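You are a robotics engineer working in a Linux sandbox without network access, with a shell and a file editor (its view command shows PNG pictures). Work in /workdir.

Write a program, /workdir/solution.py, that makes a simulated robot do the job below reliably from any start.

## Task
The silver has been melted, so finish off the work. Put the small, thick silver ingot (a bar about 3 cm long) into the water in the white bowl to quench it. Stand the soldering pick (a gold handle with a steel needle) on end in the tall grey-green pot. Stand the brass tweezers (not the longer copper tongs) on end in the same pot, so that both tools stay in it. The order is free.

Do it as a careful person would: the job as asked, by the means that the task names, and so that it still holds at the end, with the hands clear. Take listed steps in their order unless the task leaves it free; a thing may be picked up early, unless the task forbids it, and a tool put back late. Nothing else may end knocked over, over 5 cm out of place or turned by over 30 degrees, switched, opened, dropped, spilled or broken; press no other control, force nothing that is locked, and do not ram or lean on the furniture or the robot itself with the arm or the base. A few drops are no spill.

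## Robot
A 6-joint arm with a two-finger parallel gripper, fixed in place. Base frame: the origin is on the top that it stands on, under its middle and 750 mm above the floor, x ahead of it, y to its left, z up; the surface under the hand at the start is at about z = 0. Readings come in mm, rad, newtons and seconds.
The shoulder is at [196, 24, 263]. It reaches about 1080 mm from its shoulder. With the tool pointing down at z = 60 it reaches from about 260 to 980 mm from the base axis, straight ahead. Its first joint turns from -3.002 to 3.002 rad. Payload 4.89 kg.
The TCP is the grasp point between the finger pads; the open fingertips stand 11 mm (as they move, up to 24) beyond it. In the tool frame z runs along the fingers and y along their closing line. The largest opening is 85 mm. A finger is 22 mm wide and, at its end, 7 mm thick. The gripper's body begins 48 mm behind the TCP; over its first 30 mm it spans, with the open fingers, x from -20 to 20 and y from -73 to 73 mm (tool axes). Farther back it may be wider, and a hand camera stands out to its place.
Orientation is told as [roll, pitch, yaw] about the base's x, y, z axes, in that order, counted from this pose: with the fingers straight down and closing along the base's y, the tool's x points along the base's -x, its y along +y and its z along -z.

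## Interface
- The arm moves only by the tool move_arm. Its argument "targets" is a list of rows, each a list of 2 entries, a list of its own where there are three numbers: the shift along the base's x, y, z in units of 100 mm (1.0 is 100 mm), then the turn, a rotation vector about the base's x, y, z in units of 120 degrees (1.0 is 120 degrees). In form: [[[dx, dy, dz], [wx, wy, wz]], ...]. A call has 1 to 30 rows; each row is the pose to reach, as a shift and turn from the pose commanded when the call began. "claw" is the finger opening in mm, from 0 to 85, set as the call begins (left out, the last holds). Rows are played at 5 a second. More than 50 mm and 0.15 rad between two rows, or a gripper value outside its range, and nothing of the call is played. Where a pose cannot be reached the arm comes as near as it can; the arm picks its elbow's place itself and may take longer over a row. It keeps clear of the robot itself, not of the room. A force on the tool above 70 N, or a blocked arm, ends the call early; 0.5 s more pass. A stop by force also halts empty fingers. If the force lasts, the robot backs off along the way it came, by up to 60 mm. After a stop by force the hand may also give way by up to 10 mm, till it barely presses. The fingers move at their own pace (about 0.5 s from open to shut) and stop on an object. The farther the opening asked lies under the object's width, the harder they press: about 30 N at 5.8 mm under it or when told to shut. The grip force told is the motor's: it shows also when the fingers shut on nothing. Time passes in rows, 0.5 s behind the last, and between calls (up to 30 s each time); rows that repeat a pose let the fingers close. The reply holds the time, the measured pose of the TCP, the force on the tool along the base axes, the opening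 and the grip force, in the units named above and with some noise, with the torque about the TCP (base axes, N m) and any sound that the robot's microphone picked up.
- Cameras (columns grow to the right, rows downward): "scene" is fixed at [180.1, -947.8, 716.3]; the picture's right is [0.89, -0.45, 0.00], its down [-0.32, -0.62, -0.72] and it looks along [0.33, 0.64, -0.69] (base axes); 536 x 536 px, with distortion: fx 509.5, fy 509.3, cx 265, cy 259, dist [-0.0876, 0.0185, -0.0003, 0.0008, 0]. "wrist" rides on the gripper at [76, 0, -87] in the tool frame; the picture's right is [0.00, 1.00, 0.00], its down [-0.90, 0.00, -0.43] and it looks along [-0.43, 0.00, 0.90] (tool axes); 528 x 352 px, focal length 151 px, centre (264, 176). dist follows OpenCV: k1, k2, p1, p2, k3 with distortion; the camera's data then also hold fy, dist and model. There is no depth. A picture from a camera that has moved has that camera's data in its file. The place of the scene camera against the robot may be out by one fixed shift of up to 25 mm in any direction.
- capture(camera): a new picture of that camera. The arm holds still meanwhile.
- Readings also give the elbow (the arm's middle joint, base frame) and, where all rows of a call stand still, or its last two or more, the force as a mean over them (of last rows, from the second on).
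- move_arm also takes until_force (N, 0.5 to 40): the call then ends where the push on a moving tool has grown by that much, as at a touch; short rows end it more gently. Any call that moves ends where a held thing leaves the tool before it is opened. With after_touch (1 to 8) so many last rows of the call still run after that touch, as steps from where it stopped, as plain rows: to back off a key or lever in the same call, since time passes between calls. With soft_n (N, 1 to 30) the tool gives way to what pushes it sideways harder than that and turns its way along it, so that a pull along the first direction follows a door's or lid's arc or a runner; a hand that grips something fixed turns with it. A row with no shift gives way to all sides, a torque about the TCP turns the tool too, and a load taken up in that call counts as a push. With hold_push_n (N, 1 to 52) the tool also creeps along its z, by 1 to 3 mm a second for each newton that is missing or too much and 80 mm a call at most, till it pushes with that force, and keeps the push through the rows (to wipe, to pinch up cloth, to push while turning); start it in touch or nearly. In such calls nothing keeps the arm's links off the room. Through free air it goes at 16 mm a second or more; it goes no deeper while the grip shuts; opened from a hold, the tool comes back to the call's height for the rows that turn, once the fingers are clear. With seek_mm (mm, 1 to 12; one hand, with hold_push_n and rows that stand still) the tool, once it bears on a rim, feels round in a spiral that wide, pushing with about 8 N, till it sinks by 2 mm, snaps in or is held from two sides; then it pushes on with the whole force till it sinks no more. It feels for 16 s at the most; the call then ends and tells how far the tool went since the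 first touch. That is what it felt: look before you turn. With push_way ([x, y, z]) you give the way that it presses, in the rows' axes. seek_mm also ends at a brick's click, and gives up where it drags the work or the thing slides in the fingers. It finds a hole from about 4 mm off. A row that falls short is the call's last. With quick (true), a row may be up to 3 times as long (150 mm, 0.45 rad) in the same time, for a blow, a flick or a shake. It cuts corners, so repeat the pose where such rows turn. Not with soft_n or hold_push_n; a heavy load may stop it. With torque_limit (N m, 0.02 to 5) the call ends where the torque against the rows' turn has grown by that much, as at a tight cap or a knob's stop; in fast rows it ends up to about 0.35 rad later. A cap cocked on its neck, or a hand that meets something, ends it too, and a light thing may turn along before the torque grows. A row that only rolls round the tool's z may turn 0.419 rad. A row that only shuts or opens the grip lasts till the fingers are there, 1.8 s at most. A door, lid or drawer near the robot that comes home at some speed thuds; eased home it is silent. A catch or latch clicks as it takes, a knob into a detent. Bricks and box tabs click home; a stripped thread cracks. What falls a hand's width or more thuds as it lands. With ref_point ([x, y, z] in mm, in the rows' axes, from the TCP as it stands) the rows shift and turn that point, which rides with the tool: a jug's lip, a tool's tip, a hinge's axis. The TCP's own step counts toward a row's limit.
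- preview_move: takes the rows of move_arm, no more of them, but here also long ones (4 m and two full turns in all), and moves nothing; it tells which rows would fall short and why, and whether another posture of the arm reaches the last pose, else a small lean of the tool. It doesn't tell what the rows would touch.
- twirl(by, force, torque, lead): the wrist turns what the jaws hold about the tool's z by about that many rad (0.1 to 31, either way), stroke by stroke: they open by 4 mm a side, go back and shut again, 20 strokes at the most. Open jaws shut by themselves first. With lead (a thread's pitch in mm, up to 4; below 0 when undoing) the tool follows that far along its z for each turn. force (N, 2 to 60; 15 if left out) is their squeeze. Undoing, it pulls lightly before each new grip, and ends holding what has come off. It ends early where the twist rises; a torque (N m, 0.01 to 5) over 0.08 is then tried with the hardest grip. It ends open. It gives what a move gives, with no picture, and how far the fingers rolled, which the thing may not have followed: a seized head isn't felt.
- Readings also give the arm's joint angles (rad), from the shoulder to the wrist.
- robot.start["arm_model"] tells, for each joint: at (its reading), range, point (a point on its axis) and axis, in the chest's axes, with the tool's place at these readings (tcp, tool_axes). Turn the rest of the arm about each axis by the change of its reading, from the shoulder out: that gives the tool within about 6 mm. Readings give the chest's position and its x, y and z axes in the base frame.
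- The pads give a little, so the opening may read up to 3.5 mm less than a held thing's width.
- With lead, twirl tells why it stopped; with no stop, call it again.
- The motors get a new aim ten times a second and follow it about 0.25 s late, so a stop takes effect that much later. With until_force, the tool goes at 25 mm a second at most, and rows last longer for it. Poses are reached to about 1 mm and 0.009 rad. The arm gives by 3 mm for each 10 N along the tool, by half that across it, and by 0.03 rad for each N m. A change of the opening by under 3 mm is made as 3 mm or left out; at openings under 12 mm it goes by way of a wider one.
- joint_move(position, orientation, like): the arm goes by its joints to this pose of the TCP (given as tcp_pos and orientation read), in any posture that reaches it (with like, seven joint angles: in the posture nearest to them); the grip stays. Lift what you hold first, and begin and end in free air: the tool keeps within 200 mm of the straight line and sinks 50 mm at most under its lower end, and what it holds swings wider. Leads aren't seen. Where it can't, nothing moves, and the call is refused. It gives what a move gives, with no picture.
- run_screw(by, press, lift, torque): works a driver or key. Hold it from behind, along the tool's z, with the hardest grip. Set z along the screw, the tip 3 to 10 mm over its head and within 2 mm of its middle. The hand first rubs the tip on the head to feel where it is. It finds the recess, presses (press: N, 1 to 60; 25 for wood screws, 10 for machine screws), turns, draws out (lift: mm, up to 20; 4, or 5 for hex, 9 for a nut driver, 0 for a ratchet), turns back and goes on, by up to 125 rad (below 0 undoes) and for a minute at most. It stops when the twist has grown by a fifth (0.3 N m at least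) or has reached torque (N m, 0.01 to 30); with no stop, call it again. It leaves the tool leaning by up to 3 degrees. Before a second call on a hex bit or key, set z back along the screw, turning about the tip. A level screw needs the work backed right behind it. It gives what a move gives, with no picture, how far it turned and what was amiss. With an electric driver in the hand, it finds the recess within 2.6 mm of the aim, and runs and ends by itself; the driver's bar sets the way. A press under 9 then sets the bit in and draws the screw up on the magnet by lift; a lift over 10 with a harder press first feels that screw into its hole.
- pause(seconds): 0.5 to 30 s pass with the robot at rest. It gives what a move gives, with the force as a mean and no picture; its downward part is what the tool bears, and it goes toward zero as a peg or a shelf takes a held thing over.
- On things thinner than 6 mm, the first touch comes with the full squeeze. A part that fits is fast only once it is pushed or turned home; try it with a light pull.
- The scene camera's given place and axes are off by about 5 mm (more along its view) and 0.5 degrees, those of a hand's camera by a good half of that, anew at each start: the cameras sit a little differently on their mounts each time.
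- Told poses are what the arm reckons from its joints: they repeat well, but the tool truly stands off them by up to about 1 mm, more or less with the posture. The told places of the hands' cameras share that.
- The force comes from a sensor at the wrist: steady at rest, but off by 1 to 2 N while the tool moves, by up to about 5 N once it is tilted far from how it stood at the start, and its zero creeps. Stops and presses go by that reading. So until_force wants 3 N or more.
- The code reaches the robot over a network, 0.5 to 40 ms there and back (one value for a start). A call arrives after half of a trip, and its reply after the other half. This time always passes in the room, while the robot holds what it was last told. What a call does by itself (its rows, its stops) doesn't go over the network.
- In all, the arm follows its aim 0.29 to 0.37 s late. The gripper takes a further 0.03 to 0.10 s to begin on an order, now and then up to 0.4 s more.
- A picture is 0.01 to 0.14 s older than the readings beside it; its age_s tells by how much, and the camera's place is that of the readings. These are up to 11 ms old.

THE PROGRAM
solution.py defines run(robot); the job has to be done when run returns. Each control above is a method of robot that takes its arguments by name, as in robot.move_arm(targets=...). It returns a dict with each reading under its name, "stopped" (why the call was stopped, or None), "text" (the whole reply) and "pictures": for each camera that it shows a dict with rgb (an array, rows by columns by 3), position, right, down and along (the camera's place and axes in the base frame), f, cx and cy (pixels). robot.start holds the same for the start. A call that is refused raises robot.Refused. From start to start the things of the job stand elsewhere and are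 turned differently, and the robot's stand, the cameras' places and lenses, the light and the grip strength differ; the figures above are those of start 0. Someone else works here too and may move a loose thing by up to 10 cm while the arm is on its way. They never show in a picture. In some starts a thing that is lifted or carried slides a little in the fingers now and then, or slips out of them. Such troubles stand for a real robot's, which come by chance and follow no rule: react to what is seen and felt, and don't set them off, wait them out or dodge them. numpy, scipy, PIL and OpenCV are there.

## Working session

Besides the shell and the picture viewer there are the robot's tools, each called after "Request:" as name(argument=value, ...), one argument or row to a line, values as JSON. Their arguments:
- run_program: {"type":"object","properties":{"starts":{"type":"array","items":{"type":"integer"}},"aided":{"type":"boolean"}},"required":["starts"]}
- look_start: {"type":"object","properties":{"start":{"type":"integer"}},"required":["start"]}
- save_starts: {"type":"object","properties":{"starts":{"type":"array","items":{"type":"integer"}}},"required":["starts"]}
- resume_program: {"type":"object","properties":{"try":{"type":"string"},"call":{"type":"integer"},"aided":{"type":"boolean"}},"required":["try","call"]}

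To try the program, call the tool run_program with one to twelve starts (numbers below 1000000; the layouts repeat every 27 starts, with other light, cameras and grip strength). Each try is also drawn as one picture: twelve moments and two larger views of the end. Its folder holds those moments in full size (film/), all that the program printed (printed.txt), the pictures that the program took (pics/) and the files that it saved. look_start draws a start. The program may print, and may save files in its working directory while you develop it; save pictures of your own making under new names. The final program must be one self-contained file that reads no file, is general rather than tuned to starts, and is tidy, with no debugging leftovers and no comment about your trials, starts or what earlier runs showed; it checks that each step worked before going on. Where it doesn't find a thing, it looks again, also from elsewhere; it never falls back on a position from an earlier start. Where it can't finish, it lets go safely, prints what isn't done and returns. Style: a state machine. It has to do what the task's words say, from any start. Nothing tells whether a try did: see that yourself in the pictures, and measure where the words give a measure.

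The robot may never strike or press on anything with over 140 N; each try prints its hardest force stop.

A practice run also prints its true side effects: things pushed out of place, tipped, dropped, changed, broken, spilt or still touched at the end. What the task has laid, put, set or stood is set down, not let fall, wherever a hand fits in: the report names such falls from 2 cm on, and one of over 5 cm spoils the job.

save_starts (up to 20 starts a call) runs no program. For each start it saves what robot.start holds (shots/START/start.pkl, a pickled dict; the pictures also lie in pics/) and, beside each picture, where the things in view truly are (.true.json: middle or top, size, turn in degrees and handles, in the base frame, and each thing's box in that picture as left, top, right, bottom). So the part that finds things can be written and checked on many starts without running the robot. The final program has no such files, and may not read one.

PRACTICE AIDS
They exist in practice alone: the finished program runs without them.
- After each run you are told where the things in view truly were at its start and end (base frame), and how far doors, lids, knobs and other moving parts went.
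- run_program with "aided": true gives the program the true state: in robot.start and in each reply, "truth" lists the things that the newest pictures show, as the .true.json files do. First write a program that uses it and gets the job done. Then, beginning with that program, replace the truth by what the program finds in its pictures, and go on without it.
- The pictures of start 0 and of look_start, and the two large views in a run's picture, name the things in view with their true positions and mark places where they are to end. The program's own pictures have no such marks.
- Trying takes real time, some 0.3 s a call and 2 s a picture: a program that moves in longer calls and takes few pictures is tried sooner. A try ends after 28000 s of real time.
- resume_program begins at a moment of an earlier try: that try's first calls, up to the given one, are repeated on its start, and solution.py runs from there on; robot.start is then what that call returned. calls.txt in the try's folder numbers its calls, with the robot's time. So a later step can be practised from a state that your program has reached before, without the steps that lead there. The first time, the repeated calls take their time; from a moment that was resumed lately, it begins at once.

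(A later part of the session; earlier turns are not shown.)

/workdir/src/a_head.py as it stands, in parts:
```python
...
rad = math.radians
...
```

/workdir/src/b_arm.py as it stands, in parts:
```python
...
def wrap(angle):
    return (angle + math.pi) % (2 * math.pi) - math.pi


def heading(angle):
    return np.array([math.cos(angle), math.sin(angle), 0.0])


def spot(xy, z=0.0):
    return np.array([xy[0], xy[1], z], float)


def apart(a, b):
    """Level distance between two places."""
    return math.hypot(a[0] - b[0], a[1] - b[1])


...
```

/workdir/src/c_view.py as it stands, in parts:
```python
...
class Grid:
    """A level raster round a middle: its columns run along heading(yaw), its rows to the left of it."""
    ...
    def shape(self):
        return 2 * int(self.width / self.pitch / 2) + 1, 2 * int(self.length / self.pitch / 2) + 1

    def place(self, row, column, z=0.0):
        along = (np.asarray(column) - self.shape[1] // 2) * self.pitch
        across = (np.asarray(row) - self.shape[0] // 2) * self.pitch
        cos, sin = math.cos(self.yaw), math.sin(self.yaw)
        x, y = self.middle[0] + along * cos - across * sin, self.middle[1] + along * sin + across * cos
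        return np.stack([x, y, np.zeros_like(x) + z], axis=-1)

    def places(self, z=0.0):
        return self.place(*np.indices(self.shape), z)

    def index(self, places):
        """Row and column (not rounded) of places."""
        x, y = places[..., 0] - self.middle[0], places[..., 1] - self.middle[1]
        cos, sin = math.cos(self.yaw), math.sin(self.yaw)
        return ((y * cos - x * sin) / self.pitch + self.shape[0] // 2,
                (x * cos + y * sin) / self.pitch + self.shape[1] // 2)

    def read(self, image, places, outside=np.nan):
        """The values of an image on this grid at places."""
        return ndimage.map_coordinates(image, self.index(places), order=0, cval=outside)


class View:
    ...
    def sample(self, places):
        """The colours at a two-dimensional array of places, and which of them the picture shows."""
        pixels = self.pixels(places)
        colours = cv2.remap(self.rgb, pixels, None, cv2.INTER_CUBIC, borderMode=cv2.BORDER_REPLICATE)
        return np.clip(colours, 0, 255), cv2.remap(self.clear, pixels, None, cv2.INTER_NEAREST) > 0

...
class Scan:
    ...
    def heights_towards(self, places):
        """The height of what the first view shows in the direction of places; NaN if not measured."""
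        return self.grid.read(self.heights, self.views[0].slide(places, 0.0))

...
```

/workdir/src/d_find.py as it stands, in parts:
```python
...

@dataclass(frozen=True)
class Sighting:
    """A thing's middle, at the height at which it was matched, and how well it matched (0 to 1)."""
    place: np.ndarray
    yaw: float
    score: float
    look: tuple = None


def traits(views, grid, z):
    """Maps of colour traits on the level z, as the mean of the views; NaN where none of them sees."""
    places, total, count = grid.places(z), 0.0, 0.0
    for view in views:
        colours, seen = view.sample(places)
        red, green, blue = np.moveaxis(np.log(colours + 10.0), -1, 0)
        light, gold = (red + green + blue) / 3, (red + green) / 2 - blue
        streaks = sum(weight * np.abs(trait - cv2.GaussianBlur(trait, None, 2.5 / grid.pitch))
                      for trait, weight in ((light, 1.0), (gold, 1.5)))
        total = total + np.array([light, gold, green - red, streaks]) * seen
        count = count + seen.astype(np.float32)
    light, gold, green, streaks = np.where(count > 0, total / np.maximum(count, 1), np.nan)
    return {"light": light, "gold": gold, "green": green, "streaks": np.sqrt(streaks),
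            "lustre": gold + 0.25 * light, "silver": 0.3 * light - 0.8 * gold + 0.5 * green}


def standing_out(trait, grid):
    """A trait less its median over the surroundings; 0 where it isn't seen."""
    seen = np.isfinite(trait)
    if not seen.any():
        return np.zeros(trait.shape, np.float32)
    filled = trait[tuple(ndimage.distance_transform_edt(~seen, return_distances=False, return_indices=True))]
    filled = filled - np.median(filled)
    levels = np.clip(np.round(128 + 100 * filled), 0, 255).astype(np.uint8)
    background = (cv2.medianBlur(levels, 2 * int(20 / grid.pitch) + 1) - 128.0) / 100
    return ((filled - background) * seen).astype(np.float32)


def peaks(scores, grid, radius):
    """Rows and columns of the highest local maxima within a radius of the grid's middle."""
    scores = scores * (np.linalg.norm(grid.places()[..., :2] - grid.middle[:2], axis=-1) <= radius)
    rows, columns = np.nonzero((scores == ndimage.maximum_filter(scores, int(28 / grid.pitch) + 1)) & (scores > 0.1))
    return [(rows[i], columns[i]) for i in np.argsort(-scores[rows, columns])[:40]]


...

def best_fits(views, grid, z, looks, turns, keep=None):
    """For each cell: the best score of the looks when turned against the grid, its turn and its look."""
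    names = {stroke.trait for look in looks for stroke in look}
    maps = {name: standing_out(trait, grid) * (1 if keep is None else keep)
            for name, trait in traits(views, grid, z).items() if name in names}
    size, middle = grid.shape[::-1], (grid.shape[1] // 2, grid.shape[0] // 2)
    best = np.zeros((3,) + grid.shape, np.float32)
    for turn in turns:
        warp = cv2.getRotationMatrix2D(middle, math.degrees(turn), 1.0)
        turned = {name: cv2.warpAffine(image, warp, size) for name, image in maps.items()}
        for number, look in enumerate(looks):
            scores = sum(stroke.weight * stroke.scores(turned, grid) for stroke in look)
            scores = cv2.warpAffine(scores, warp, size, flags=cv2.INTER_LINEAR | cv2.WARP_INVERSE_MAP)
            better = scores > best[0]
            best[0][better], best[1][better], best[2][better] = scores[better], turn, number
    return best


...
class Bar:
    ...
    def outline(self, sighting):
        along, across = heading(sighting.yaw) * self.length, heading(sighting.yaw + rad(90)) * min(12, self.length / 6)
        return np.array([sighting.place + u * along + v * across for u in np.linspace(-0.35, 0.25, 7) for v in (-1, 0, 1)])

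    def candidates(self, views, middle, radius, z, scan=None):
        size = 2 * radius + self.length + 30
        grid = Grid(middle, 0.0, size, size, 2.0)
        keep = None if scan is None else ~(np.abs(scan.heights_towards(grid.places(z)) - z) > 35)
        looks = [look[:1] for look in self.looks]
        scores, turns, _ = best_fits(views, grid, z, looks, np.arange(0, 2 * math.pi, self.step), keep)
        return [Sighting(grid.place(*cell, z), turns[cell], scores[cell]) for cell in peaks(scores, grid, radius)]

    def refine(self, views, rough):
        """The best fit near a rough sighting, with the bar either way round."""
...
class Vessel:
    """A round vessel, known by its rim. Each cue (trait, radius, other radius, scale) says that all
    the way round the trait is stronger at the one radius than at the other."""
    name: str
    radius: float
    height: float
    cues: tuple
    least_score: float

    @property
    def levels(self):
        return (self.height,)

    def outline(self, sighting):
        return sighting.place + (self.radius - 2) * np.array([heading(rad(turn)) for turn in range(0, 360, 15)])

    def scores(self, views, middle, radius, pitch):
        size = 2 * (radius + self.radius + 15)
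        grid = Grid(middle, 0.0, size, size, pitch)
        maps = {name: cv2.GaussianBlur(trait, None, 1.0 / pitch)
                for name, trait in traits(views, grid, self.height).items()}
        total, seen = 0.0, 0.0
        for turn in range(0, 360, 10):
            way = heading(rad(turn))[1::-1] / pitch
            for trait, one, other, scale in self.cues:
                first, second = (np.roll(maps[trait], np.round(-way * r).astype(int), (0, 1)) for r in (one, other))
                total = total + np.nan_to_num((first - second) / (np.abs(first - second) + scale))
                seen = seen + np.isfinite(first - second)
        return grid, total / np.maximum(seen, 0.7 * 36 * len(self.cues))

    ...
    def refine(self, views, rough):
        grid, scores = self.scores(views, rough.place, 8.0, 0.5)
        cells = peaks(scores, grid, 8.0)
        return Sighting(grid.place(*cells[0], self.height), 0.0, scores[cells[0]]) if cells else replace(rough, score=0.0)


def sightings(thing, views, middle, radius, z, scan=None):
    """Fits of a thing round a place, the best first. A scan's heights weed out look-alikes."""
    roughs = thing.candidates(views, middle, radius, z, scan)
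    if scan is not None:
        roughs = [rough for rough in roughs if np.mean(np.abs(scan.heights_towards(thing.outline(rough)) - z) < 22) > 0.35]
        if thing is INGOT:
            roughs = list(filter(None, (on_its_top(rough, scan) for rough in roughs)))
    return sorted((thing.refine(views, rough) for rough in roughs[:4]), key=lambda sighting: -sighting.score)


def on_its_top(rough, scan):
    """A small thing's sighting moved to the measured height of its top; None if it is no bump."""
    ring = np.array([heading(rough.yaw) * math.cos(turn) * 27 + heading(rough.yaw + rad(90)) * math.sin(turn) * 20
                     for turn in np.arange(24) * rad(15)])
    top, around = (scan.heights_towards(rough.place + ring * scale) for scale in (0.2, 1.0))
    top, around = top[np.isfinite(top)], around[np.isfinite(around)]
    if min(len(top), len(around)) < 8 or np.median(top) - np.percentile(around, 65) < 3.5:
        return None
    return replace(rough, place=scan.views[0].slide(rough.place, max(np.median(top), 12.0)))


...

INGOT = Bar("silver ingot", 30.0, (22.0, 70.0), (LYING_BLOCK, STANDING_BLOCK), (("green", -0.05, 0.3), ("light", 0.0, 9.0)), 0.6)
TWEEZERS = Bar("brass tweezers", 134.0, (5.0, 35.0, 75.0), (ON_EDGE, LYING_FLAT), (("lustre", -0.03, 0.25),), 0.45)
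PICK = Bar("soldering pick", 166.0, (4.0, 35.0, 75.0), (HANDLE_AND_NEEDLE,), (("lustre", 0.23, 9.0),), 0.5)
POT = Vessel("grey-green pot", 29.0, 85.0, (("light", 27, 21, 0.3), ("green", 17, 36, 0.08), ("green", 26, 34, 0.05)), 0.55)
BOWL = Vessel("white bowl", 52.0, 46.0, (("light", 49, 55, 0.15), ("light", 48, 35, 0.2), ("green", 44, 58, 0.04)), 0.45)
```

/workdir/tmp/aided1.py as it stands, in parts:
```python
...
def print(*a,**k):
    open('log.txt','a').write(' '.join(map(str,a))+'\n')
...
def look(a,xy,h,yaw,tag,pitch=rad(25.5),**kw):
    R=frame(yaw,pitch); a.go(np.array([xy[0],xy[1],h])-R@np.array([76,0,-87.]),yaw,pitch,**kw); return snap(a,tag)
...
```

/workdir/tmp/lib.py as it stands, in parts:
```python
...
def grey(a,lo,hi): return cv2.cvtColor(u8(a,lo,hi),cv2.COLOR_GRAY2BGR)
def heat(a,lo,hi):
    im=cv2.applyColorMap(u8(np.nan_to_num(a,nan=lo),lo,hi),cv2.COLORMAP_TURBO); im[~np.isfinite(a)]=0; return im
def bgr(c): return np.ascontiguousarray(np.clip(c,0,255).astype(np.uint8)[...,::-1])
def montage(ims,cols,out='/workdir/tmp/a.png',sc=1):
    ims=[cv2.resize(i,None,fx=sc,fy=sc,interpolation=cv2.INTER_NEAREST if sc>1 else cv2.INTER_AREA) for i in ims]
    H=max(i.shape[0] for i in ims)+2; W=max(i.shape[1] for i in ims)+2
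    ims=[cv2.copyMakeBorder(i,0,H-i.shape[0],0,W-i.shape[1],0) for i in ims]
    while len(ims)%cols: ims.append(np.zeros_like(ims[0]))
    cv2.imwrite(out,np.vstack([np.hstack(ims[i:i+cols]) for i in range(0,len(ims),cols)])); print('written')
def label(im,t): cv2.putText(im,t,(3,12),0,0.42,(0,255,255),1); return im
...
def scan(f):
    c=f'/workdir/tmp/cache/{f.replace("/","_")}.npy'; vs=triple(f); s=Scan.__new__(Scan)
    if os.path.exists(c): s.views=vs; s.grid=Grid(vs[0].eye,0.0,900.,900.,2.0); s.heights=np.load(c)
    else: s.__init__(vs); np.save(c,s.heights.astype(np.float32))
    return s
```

```bash
cd /workdir; python - <<'EOF'
s=open('/workdir/src/d_find.py').read()
old=s[s.index("def sightings("):s.index("def on_its_top")]
s=s.replace(old,'''def sightings(thing, views, middle, radius, z, scan=None):
    """Fits of a thing round a place, the best first. A scan's heights weed out look-alikes."""
    roughs = []
    for rough in thing.candidates(views, middle, radius, z, scan):
        if scan is not None:
            rough = on_its_top(rough, scan) if thing is INGOT else at_its_level(thing, rough, scan)
        if rough and len(roughs) < 6 and not any(thing.overlap(rough, other) for other in roughs):
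            roughs.append(rough)
    return sorted((thing.refine(views, rough) for rough in roughs), key=lambda sighting: -sighting.score)


def at_its_level(thing, rough, scan):
    """The sighting, if most of what was measured there stands as high as the thing should."""
    misses = np.abs(scan.heights_towards(thing.outline(rough)) - rough.place[2])
    return rough if np.sum(misses < 17) > max(5, 3 * np.sum(misses >= 17)) else None


''')
s=s.replace('''    def candidates(self, views, middle, radius, z, scan=None):
        size = 2''','''    def overlap(self, one, other):
        offset = one.place - other.place
        return (abs(offset @ heading(other.yaw + rad(90))) < 12 and abs(offset @ heading(other.yaw)) < 0.6 * self.length
                and (self.length < 50 or abs(math.sin(one.yaw - other.yaw)) < 0.35))

    def candidates(self, views, middle, radius, z, scan=None):
        size = 2''')
s=s.replace('''    def scores(self, views, middle, radius, pitch):''','''    def overlap(self, one, other):
        return apart(one.place, other.place) < self.radius

    def scores(self, views, middle, radius, pitch):''')
s=s.replace("& (scores > 0.1))","& (scores > 0.2))")
s=s.replace("        looks = [look[:1] for look in self.looks]\n        scores, turns, _ = best_fits(views, grid, z, looks,","        looks = [(replace(look[0], weight=1.0),) for look in self.looks]\n        scores, turns, _ = best_fits(views, grid, z, looks,")
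open('/workdir/src/d_find.py','w').write(s)
EOF
cat > tmp/t9.py <<'EOF'
exec(open('/workdir/tmp/lib.py').read())
from multiprocessing import Pool
cv2.setNumThreads(1)
M={'p':PICK,'t':TWEEZERS}[sys.argv[1]]
def one(f):
    sc=scan(f); vs=sc.views; v=vs[0]; T=v.truth[M.name]; c=np.array(T['centre']); out=[]; hit=False
    def crop(s,tag):
        g=Grid(s.place,s.yaw,190,40,1); col,m=v.sample(g.places(s.place[2])); X=traits(vs,g,s.place[2])
        return label(np.vstack([bgr(col*m[...,None]),grey(standing_out(X['gold'],g),-.2,.5),heat(sc.heights_towards(g.places(s.place[2])),-10,60)]),f'{tag}{s.score:.2f} {f[14:20]} d{apart(s.place,v.eye):.0f}')
    for s in sightings(M,vs,spot(v.eye),300,5,sc):
        e=s.place-c; t=abs(e@heading(rad(T['yaw']+90)))<12 and apart(s.place,c)<60 and abs(math.sin(s.yaw-rad(T['yaw'])))<.2 and not hit; hit|=t
        if t: out.append((1 if s.score<.55 or apart(s.place,c)>14 or math.cos(s.yaw-rad(T['yaw']))<0 else 3,s.score,crop(s,'T')))
        if not t and s.score>.45: out.append((0,s.score,crop(s,'F')))
    if not hit and apart(c,v.eye)<230 and v.sample(M.outline(Sighting(c,rad(T['yaw']),0))[None])[1].mean()>.9: out.append((2,0,crop(Sighting(c,rad(T['yaw']),0),'M')))
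    return out
with Pool(2) as p: R=sum(p.map(one,[f for f in sorted(glob.glob('runs/00[78]*/*0.pkl')) if 'ipre' not in f]),[])
R.sort(key=lambda r:(r[0],-r[1])); print([sum(r[0]==k for r in R) for k in range(4)],np.percentile([r[1] for r in R if r[0]==3],[0,10,50]))
montage([r[2] for r in R if r[0]==0][:24]+[r[2] for r in R if r[0] in(1,2)][:32],8)
EOF
export OMP_NUM_THREADS=1 OPENBLAS_NUM_THREADS=1; time python tmp/t9.py t
```

```text
[101, 17, 12, 78] [0.58608288 0.61927425 0.74344397]
written
real	5m35.271s
user	10m22.110s
sys	0m3.686s
```

View /workdir/tmp/a.png

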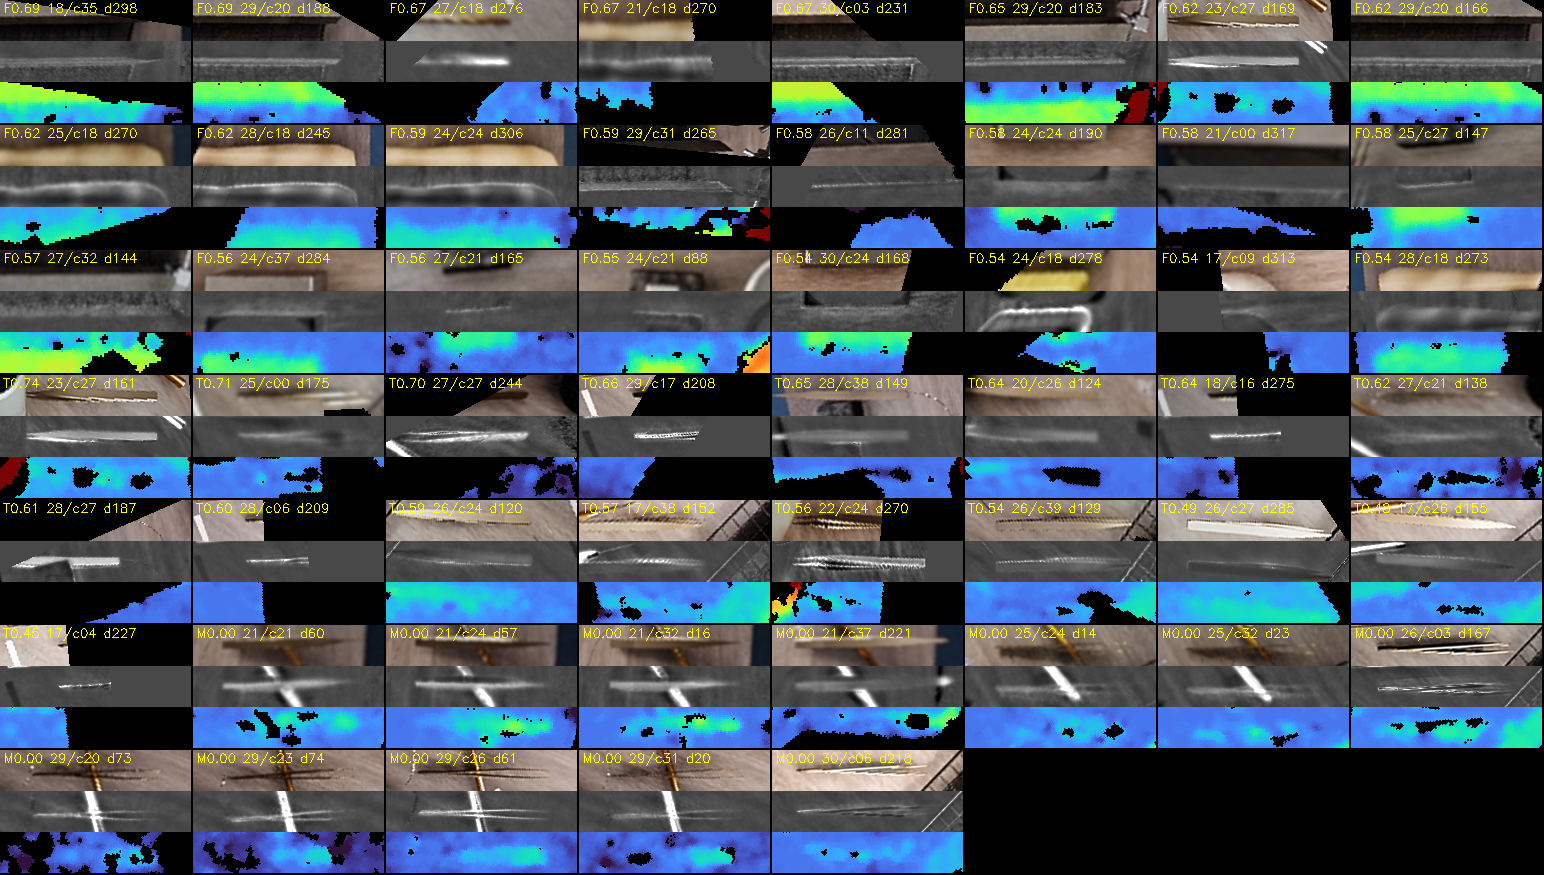

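```bash
cd /workdir; python - <<'EOF'
s=open('/workdir/src/d_find.py').read()
a=s.index("def best_fits("); b=s.index("@dataclass(frozen=True)\nclass Vessel")
s=s[:a]+'''@dataclass(frozen=True)
class Bar:
    """A thing to be picked up. Its yaw points to the pick's needle or the tweezers' tips."""
    name: str
    length: float
    levels: tuple           # heights at which to search, the likeliest first
    looks: tuple            # one tuple of strokes for each way that it can lie
    tints: tuple            # (trait, least, most): how far it stands out from its ground
    least_score: float
    sure_score: float

    @property
    def step(self):
        return rad(6 if self.length > 100 else 15)

    def outline(self, sighting):
        along, across = heading(sighting.yaw) * self.length, heading(sighting.yaw + rad(90)) * 12
        return np.array([sighting.place + u * along + v * across
                         for u in np.linspace(-0.35, 0.25, 7) for v in (-1, 0, 1)])

    def overlap(self, one, other):
        offset = one.place - other.place
        return (abs(offset @ heading(other.yaw + rad(90))) < 12 and abs(offset @ heading(other.yaw)) < 0.6 * self.length
                and (self.length < 100 or abs(math.sin(one.yaw - other.yaw)) < 0.35))

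    def fits(self, views, grid, z, looks, turns, keep=True):
        """For each cell: the best score of the looks when turned against the grid, its turn and its look."""
        maps = traits(views, grid, z)
        for trait, _, most in self.tints:
            keep = keep & ~ndimage.binary_dilation(standing_out(maps[trait], grid) > most + 0.12,
                                                   iterations=round(2.0 / grid.pitch))
        maps = {name: standing_out(maps[name], grid) * keep for name in {stroke.trait for stroke in sum(looks, ())}}
        size, middle = grid.shape[::-1], (grid.shape[1] // 2, grid.shape[0] // 2)
        best = np.zeros((3,) + grid.shape, np.float32)
        for turn in turns:
            warp = cv2.getRotationMatrix2D(middle, math.degrees(turn), 1.0)
            turned = {name: cv2.warpAffine(image, warp, size) for name, image in maps.items()}
            for number, look in enumerate(looks):
                scores = sum(stroke.weight * stroke.scores(turned, grid) for stroke in look)
                scores = cv2.warpAffine(scores, warp, size, flags=cv2.INTER_LINEAR | cv2.WARP_INVERSE_MAP)
                better = scores > best[0]
                best[0][better], best[1][better], best[2][better] = scores[better], turn, number
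        return best

    def candidates(self, views, middle, radius, z, scan=None):
        size = 2 * radius + self.length + 30
        grid = Grid(middle, 0.0, size, size, 2.0)
        keep = True if scan is None else ~(np.abs(scan.heights_towards(grid.places(z)) - z) > 35)
        looks = [(replace(look[0], weight=1.0),) for look in self.looks]
        scores, turns, _ = self.fits(views, grid, z, looks, np.arange(0, 2 * math.pi, self.step), keep)
        return [Sighting(grid.place(*cell, z), turns[cell], scores[cell]) for cell in peaks(scores, grid, radius)]

    def refine(self, views, rough):
        """The best fit near a rough sighting, with the bar either way round."""
        slack, z = 0.3 * self.length, rough.place[2]
        grid = Grid(rough.place, rough.yaw, self.length + 2 * slack + 40, 60.0, 0.7)
        turns = np.linspace(-0.7, 0.7, 13) * self.step
        scores, turns, looks = self.fits(views, grid, z, self.looks, np.r_[turns, turns + math.pi])
        across, along = np.abs(np.indices(grid.shape) - np.array(grid.shape)[:, None, None] // 2) * grid.pitch
        cell = np.unravel_index(np.argmax(scores * (across <= 10) * (along <= slack)), grid.shape)
        found = Sighting(grid.place(*cell, z), wrap(rough.yaw + turns[cell]), 0.0, self.looks[int(looks[cell])])
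        return replace(found, score=scores[cell] * self.likelihood(views, found))

    def likelihood(self, views, sighting):
        """0 for the wrong tint; less than 1 for what has unlike grounds on its two sides, as an edge has."""
        grid = Grid(sighting.place - 0.15 * self.length * heading(sighting.yaw), sighting.yaw,
                    0.65 * self.length, 60.0, 1.0)
        maps = traits(views, grid, sighting.place[2])
        for trait, least, most in self.tints:
            ridge = ndimage.uniform_filter(standing_out(maps[trait], grid), (3, 5))[25:36].max(axis=0)
            if not ridge.any() or not least <= np.median(ridge[ridge != 0]) <= most:
                return 0.0
        steps = (maps["light"][10:18] - maps["light"][43:51]).ravel()
        step = abs(np.median(steps[np.isfinite(steps)])) if np.isfinite(steps).any() else 0.0
        return 1.0 - 0.25 * np.clip((step - 0.3) / 0.4, 0, 1) * (self.length > 100)


'''+s[b:]
s=s.replace('("light", 0.0, 9.0)), 0.6)','("light", 0.0, 9.0)), 0.62, 0.8)').replace('0.25),), 0.45)','0.25),), 0.48, 0.66)').replace('9.0),), 0.5)','9.0),), 0.55, 0.7)')
s=s.replace("0.05)), 0.55)","0.05)), 0.5, 0.6)").replace("0.04)), 0.45)","0.04)), 0.42, 0.55)").replace("    cues: tuple\n    least_score: float\n","    cues: tuple\n    least_score: float\n    sure_score: float\n")
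s=s.replace("& (scores > 0.2))","& (scores > 0.3))")
open('/workdir/src/d_find.py','w').write(s)
EOF
export OMP_NUM_THREADS=1 OPENBLAS_NUM_THREADS=1; time python tmp/t9.py t
```

```text
[81, 14, 3, 92] [0.55372393 0.61511135 0.71743718]
written
real	5m49.252s
user	9m51.598s
sys	0m3.804s
```

View /workdir/tmp/a.png

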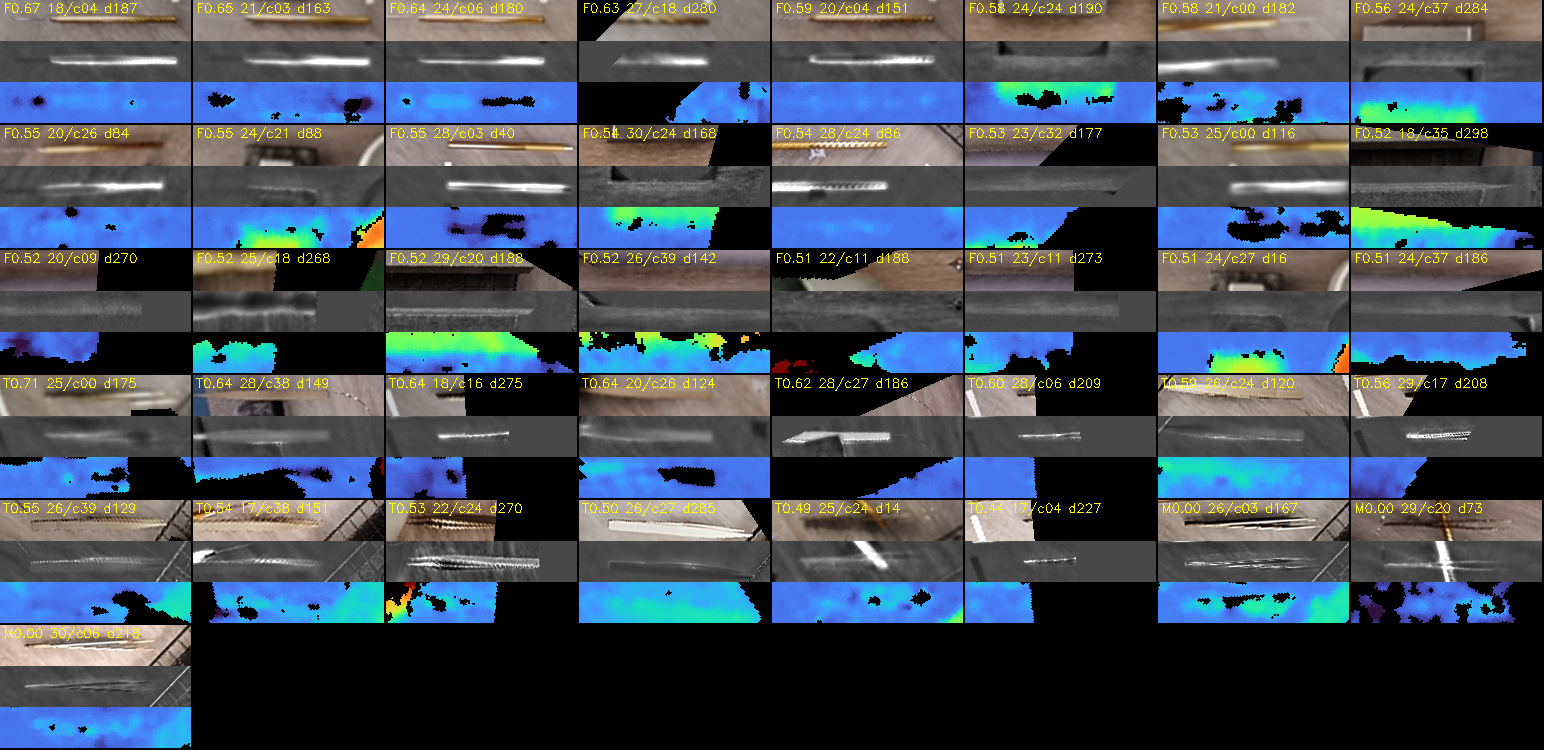

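```bash
cd /workdir; ls; ls src tmp runs; cat src/a_head.py src/b_arm.py
```

```text
pics
runs
shots
solution.py
src
start0
tmp
runs:
003_start0
004_start0
005_start1
005_start2
005_start3
005_start4
005_start5
005_start6
006_start10
006_start11
006_start12
006_start13
006_start14
006_start15
006_start16
006_start7
006_start8
006_start9
007_start17
007_start18
007_start19
007_start20
008_start21
008_start22
008_start23
008_start24
008_start25
008_start26
008_start27
008_start28
008_start29
008_start30

src:
a_head.py
b_arm.py
c_view.py
collect.py
d_find.py
dev.py

tmp:
a.png
aided1.py
b.png
base.py
cache
ev.py
lib.py
m0.png
m1.png
m2.png
m3.png
m4.png
mont.py
pm.py
st1.py
st2.py
t1.py
t10.py
t2.py
t3.py
t4.py
t5.py
t6.py
t7.py
t8.py
t9.py
vis.py
wm.py
"""Quench the silver ingot, and stand the soldering pick and the brass tweezers in the pot.

A state machine drives the job. Things are found by their size, shape and colour in pictures
that are laid onto level planes; a height map from wrist-camera stereo keeps the hand clear of
everything else. Lengths are in mm, angles in rad, places in the base frame.
"""
import functools
import math
from dataclasses import dataclass, replace

import cv2
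import numpy as np
from scipy import ndimage, optimize
from scipy.spatial.transform import Rotation

rad = math.radians
UP = np.array([0.0, 0.0, 1.0])


# ---------------------------------------------------------------- geometry and the arm

CAMERA = np.array([76.0, 0.0, -87.0])       # the wrist camera, in the tool frame
FINGER_HALF_WIDTH = 11.0


def wrap(angle):
    return (angle + math.pi) % (2 * math.pi) - math.pi


def heading(angle):
    return np.array([math.cos(angle), math.sin(angle), 0.0])


def spot(xy, z=0.0):
    return np.array([xy[0], xy[1], z], float)


def apart(a, b):
    """Level distance between two places."""
    return math.hypot(a[0] - b[0], a[1] - b[1])


def rotation(vector):
    return cv2.Rodrigues(np.asarray(vector, float))[0]


def rotation_vector(matrix):
    return Rotation.from_matrix(matrix).as_rotvec()


def tool_axes(yaw, pitch):
    """Axes (columns) of a tool with a level closing line; pitch > 0 raises the camera's side."""
    return rotation(UP * yaw) @ rotation([0.0, pitch, 0.0]) @ np.diag([-1.0, 1.0, -1.0])


@dataclass(frozen=True)
class Pose:
    place: np.ndarray
    yaw: float
    pitch: float

    @staticmethod
    def putting(point, target, yaw, pitch):
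        """The pose that puts a point of the tool frame at target."""
        return Pose(np.asarray(target, float) - tool_axes(yaw, pitch) @ point, yaw, pitch)

    @property
    def axes(self):
        return tool_axes(self.yaw, self.pitch)

    def to_base(self, points):
        return self.place + np.asarray(points) @ self.axes.T

    def to_tool(self, points):
        return (np.asarray(points) - self.place) @ self.axes

    def shifted(self, by):
        return replace(self, place=self.place + by)

    def at_height(self, z):
        return replace(self, place=spot(self.place, z))

    def way_to(self, other, step, turn):
        """Evenly spaced poses up to other, at most step (mm) and turn (rad) apart."""
        shift, yaw, pitch = other.place - self.place, other.yaw - self.yaw, other.pitch - self.pitch
        count = max(1, math.ceil(max(np.linalg.norm(shift) / step, math.hypot(yaw, pitch) / turn)))
        return [Pose(self.place + shift * s, self.yaw + yaw * s, self.pitch + pitch * s)
                for s in np.arange(1, count + 1) / count]


def fingertip(opening):
    """How far the fingertips stand beyond the TCP: they swing on links 57 mm long."""
    return 24.0 - 57.0 + math.sqrt(57.0 ** 2 - (opening / 2 - 5.0) ** 2)


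def hand_parts(opening):
    """The hand as lofted boxes: each part is a list of (x0, x1, y0, y1, z) in the tool frame."""
    gap, tip, knuckle = opening / 2, fingertip(opening), 63.0 + 0.12 * opening
    parts = [[(-20, 20, -20, 20, -52), (-28, 28, -42, 42, -85), (-38, 38, -38, 38, -100)]]
    for side in (-1, 1):
        finger = [(-11, 11, gap, gap + 7, tip), (-11, 11, gap, gap + 12, tip - 40)]
        linkage = [(-17, 17, gap, gap + 24, tip - 44),
                   (-19, 19, 0.25 * gap + 4, knuckle, -62 - 0.12 * opening),
                   (-19, 19, 4, knuckle - 4, -90)]
        parts += [[(x0, x1, side * y0, side * y1, z) for x0, x1, y0, y1, z in part]
                  for part in (finger, linkage)]
    return parts


BEHIND_CAMERA = [[(-38, 38, -38, 38, -100), (-38, 38, -38, 38, -200)],      # body
                 [(-57, -36, -16, 16, -84), (-57, -36, -16, 16, -130)],     # plug
                 [(66, 98, -15, 15, -84), (62, 98, -15, 15, -122)]]         # camera


def hand_points(opening):
    """Points on the skin of the hand, some 8 mm apart, in the tool frame."""
    points = []
    for part in hand_parts(opening) + BEHIND_CAMERA:
        for near, far in zip(part, part[1:]):
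            for x0, x1, y0, y1, z in np.linspace(near, far, int(abs(far[4] - near[4]) / 8) + 2):
                points += [(x, y, z) for x in np.linspace(x0, x1, int(abs(x1 - x0) / 8) + 2)
                           for y in (y0, y1)]
                points += [(x, y, z) for y in np.linspace(y0, y1, int(abs(y1 - y0) / 8) + 2)
                           for x in (x0, x1)]
    return np.array(points)


class Chain:
    """The arm's joints: tells whether, and in what posture, it reaches a pose."""

    def __init__(self, start):
        model = start["arm_model"]
        origin, chest = np.array(start["chest position"]), np.array(start["chest axes"])
        self.used = [i for i, axis in enumerate(model["axis"]) if np.linalg.norm(axis) > 0.5]
        self.home = np.array(model["at"])[self.used]
        self.low, self.high = np.array(model["range"])[self.used].T
        self.points = origin + np.array(model["point"])[self.used] @ chest
        self.axes = np.array(model["axis"])[self.used] @ chest
        self.axes /= np.linalg.norm(self.axes, axis=1, keepdims=True)
        self.tcp = origin + np.array(model["tcp"]) @ chest
        self.tool = (np.array(model["tool_axes"]) @ chest).T
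        self.home_yaw = math.atan2(-self.tool[0, 1], self.tool[1, 1])

    def forward(self, angles):
        """The joints' points and axes, the TCP and the tool's axes."""
        turn, shift, points, axes = np.eye(3), np.zeros(3), [], []
        for point, axis, angle in zip(self.points, self.axes, angles - self.home):
            points.append(turn @ point + shift)
            axes.append(turn @ axis)
            turn = turn @ rotation(axis * angle)
            shift = points[-1] - turn @ point
        return np.array(points), np.array(axes), turn @ self.tcp + shift, turn @ self.tool

    def bearing(self, place):
        return math.atan2(place[1] - self.points[0][1], place[0] - self.points[0][0])

    def solve(self, pose):
        """Joint angles for a pose, or None. The last joint follows the yaw without wrapping."""
        swing = wrap(self.bearing(pose.place) - self.bearing(self.tcp))
        angles, goal = self.home.copy(), pose.axes
        angles[0] += swing
        angles[-1] += swing - (pose.yaw - self.home_yaw)
        for _ in range(30):
            points, axes, tcp, tool = self.forward(angles)
            error = np.r_[pose.place - tcp, 300 * cv2.Rodrigues(goal @ tool.T)[0].ravel()]
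            if np.abs(error).max() < 1.0:
                margin = np.minimum(angles - self.low, self.high - angles)
                return angles if margin[:-1].min() > 0.25 and margin[-1] > 0.04 else None
            jacobian = np.vstack([np.cross(axes, tcp - points).T, 300 * axes.T])
            change = np.linalg.solve(jacobian.T @ jacobian + 100 * np.eye(6), jacobian.T @ error)
            angles += change / max(1.0, np.abs(change).max() / 0.35)
        return None

    def reachable(self, pose):
        """The same pose with its yaw wound so that the arm reaches it, or None."""
        middle = self.home_yaw + self.home[-1] + wrap(self.bearing(pose.place) - self.bearing(self.tcp))
        nearest = wrap(pose.yaw - middle)
        windings = [nearest] + ([nearest - math.copysign(2 * math.pi, nearest)] if abs(nearest) > 2.4 else [])
        for winding in windings:
            wound = replace(pose, yaw=middle + winding)
            if self.solve(wound) is not None:
                return wound
        return None


class Arm:
    """Moves the tool between poses, and keeps the pose last commanded and the last readings."""

    def __init__(self, robot):
        self.robot = robot
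        self.chain = Chain(robot.start)
        self.reading = robot.start
        self.pose = Pose(np.zeros(3), self.chain.home_yaw, 0.0)
        self.adopt_reading()

    @property
    def opening(self):
        return self.reading["opening"]

    def adopt_reading(self):
        axes = Rotation.from_euler("xyz", self.reading["orientation"]).as_matrix() @ tool_axes(0.0, 0.0)
        yaw = self.pose.yaw + wrap(math.atan2(-axes[0, 1], axes[1, 1]) - self.pose.yaw)
        self.pose = Pose(np.array(self.reading["tcp_pos"], float), yaw, math.atan2(axes[2, 0], -axes[2, 2]))
        self.commanded_axes = axes

    def play(self, poses, **options):
        """Runs through the poses. Returns False if a touch or a limit ended the move early."""
        for first in range(0, len(poses), 20):
            part = poses[first:first + 20]
            rows = [[((pose.place - self.pose.place) / 100).tolist(),
                     (rotation_vector(pose.axes @ self.commanded_axes.T) / rad(120)).tolist()]
                    for pose in part]
            self.reading = self.robot.move_arm(targets=rows, **options)
            if self.reading["stopped"] or "out of reach" in self.reading["text"]:
                self.adopt_reading()
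                return False
            self.pose, self.commanded_axes = part[-1], part[-1].axes
        return True

    def move(self, *poses, step=40.0, **options):
        rows = []
        for start, end in zip((self.pose,) + poses, poses):
            rows += start.way_to(end, step, 0.13)
        return self.play(rows, **options)

    def feel(self, *poses, step=2.0, force=4.0):
        """Moves slowly. Returns True if the tool touched something on the way."""
        return not self.move(*poses, step=step, until_force=force)

    def grip(self, opening):
        self.play([self.pose] * 4, claw=opening)
```

```bash
cd /workdir; cat src/c_view.py
```

```text
# ---------------------------------------------------------------- pictures

@dataclass(frozen=True)
class Grid:
    """A level raster round a middle: its columns run along heading(yaw), its rows to the left of it."""
    middle: np.ndarray
    yaw: float
    length: float
    width: float
    pitch: float

    @property
    def shape(self):
        return 2 * int(self.width / self.pitch / 2) + 1, 2 * int(self.length / self.pitch / 2) + 1

    def place(self, row, column, z=0.0):
        along = (np.asarray(column) - self.shape[1] // 2) * self.pitch
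        across = (np.asarray(row) - self.shape[0] // 2) * self.pitch
        cos, sin = math.cos(self.yaw), math.sin(self.yaw)
        x, y = self.middle[0] + along * cos - across * sin, self.middle[1] + along * sin + across * cos
        return np.stack([x, y, np.zeros_like(x) + z], axis=-1)

    def places(self, z=0.0):
        return self.place(*np.indices(self.shape), z)

    def index(self, places):
        """Row and column (not rounded) of places."""
        x, y = places[..., 0] - self.middle[0], places[..., 1] - self.middle[1]
        cos, sin = math.cos(self.yaw), math.sin(self.yaw)
        return ((y * cos - x * sin) / self.pitch + self.shape[0] // 2,
                (x * cos + y * sin) / self.pitch + self.shape[1] // 2)

    def read(self, image, places, outside=np.nan):
        """The values of an image on this grid at places."""
        return ndimage.map_coordinates(image, self.index(places), order=0, cval=outside)


class View:
    """One picture with its camera. What the hand covers of a wrist picture is masked out."""

    def __init__(self, picture, opening=None):
        self.rgb = np.asarray(picture["rgb"], np.float32)
        self.eye = np.array(picture["position"], float)
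        self.axes = np.array([picture["right"], picture["down"], picture["along"]], float).T
        self.focal = np.array([picture["f"], picture.get("fy", picture["f"])], float)
        self.centre = np.array([picture["cx"], picture["cy"]], float)
        self.dist = picture.get("dist")
        self.clear = np.ones(self.rgb.shape[:2], np.uint8)
        if opening is not None:
            self.mask_hand(opening)

    def mask_hand(self, opening):
        axes = np.array([[0.0, -0.903, -0.43], [1.0, 0.0, 0.0], [0.0, -0.43, 0.903]])
        for part in hand_parts(opening):
            for near, far in zip(part, part[1:]):
                corners = np.array([(x, y, z) for x0, x1, y0, y1, z in (near, far)
                                    for x in (x0, x1) for y in (y0, y1)])
                seen = (corners - CAMERA) @ axes
                pixels = self.centre + self.focal * seen[:, :2] / np.maximum(seen[:, 2:], 5.0)
                cv2.fillConvexPoly(self.clear, cv2.convexHull(pixels.round().astype(np.int32)), 0)
        self.clear = cv2.erode(self.clear, np.ones((7, 7), np.uint8))

    def pixels(self, places):
        seen = (np.asarray(places, float) - self.eye) @ self.axes
        ahead = seen[..., 2:] > 0.2 * np.linalg.norm(seen, axis=-1, keepdims=True)
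        flat = seen[..., :2] / np.where(ahead, seen[..., 2:], 1.0)
        if self.dist is not None:
            k1, k2, p1, p2, k3 = self.dist
            x, y = flat[..., 0], flat[..., 1]
            r = np.minimum(x * x + y * y, 1.0)
            gain = 1 + r * (k1 + r * (k2 + r * k3))
            flat = np.stack([x * gain + 2 * p1 * x * y + p2 * (r + 2 * x * x),
                             y * gain + 2 * p2 * x * y + p1 * (r + 2 * y * y)], axis=-1)
        return np.where(ahead, self.centre + self.focal * flat, -10.0).astype(np.float32)

    def sample(self, places):
        """The colours at a two-dimensional array of places, and which of them the picture shows."""
        pixels = self.pixels(places)
        colours = cv2.remap(self.rgb, pixels, None, cv2.INTER_CUBIC, borderMode=cv2.BORDER_REPLICATE)
        return np.clip(colours, 0, 255), cv2.remap(self.clear, pixels, None, cv2.INTER_NEAREST) > 0

    def slide(self, places, z):
        """Where the lines of sight through places cross the height z."""
        rays = np.asarray(places, float) - self.eye
        return self.eye + rays * ((z - self.eye[2]) / rays[..., 2])[..., None]


def pair_heights(first, second, grid):
    """Heights of what first sees in the direction of each table cell; the views differ by a level shift."""
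    shift = second.eye - first.eye
    baseline, eye = math.hypot(shift[0], shift[1]), first.eye[2]
    rows = Grid(first.eye, math.atan2(shift[1], shift[0]), grid.length + 300, grid.width, grid.pitch)
    (left, left_seen), (right, right_seen) = (view.sample(rows.places()) for view in (first, second))
    least = -int(0.8 * baseline / rows.pitch)
    count = 16 * math.ceil((2.0 * baseline / rows.pitch - least) / 16)
    matcher = cv2.StereoSGBM_create(least, count, 5, P1=600, P2=2400, disp12MaxDiff=1, preFilterCap=31,
                                    uniquenessRatio=8, speckleWindowSize=30, speckleRange=1,
                                    mode=cv2.STEREO_SGBM_MODE_HH)
    disparity = matcher.compute(*((255 * (image / 255) ** 0.6).astype(np.uint8) for image in (left, right))) / 16
    row, column = np.indices(disparity.shape)
    column = np.clip(np.round(column - disparity).astype(int), 0, disparity.shape[1] - 1)
    good = (disparity >= least) & left_seen & right_seen[row, column]
    parallax = np.where(good, disparity * rows.pitch, np.nan)
    return rows.read(eye * parallax / (baseline + parallax), grid.places())


class Scan:
    """Three views from the corners of a level L, and the heights that both pairs agree on."""

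    def __init__(self, views):
        self.views = views
        self.grid = Grid(views[0].eye, 0.0, 900.0, 900.0, 2.0)
        first, second = (pair_heights(views[0], other, self.grid) for other in views[1:])
        mean = (first + second) / 2
        self.heights = np.where((np.abs(first - second) < 12) | (np.maximum(first, second) < -40), mean, np.nan)

    def heights_towards(self, places):
        """The height of what the first view shows in the direction of places; NaN if not measured."""
        return self.grid.read(self.heights, self.views[0].slide(places, 0.0))

    def points(self):
        known = np.isfinite(self.heights)
        return self.views[0].slide(self.grid.places()[known], np.maximum(self.heights[known], -30.0))
```

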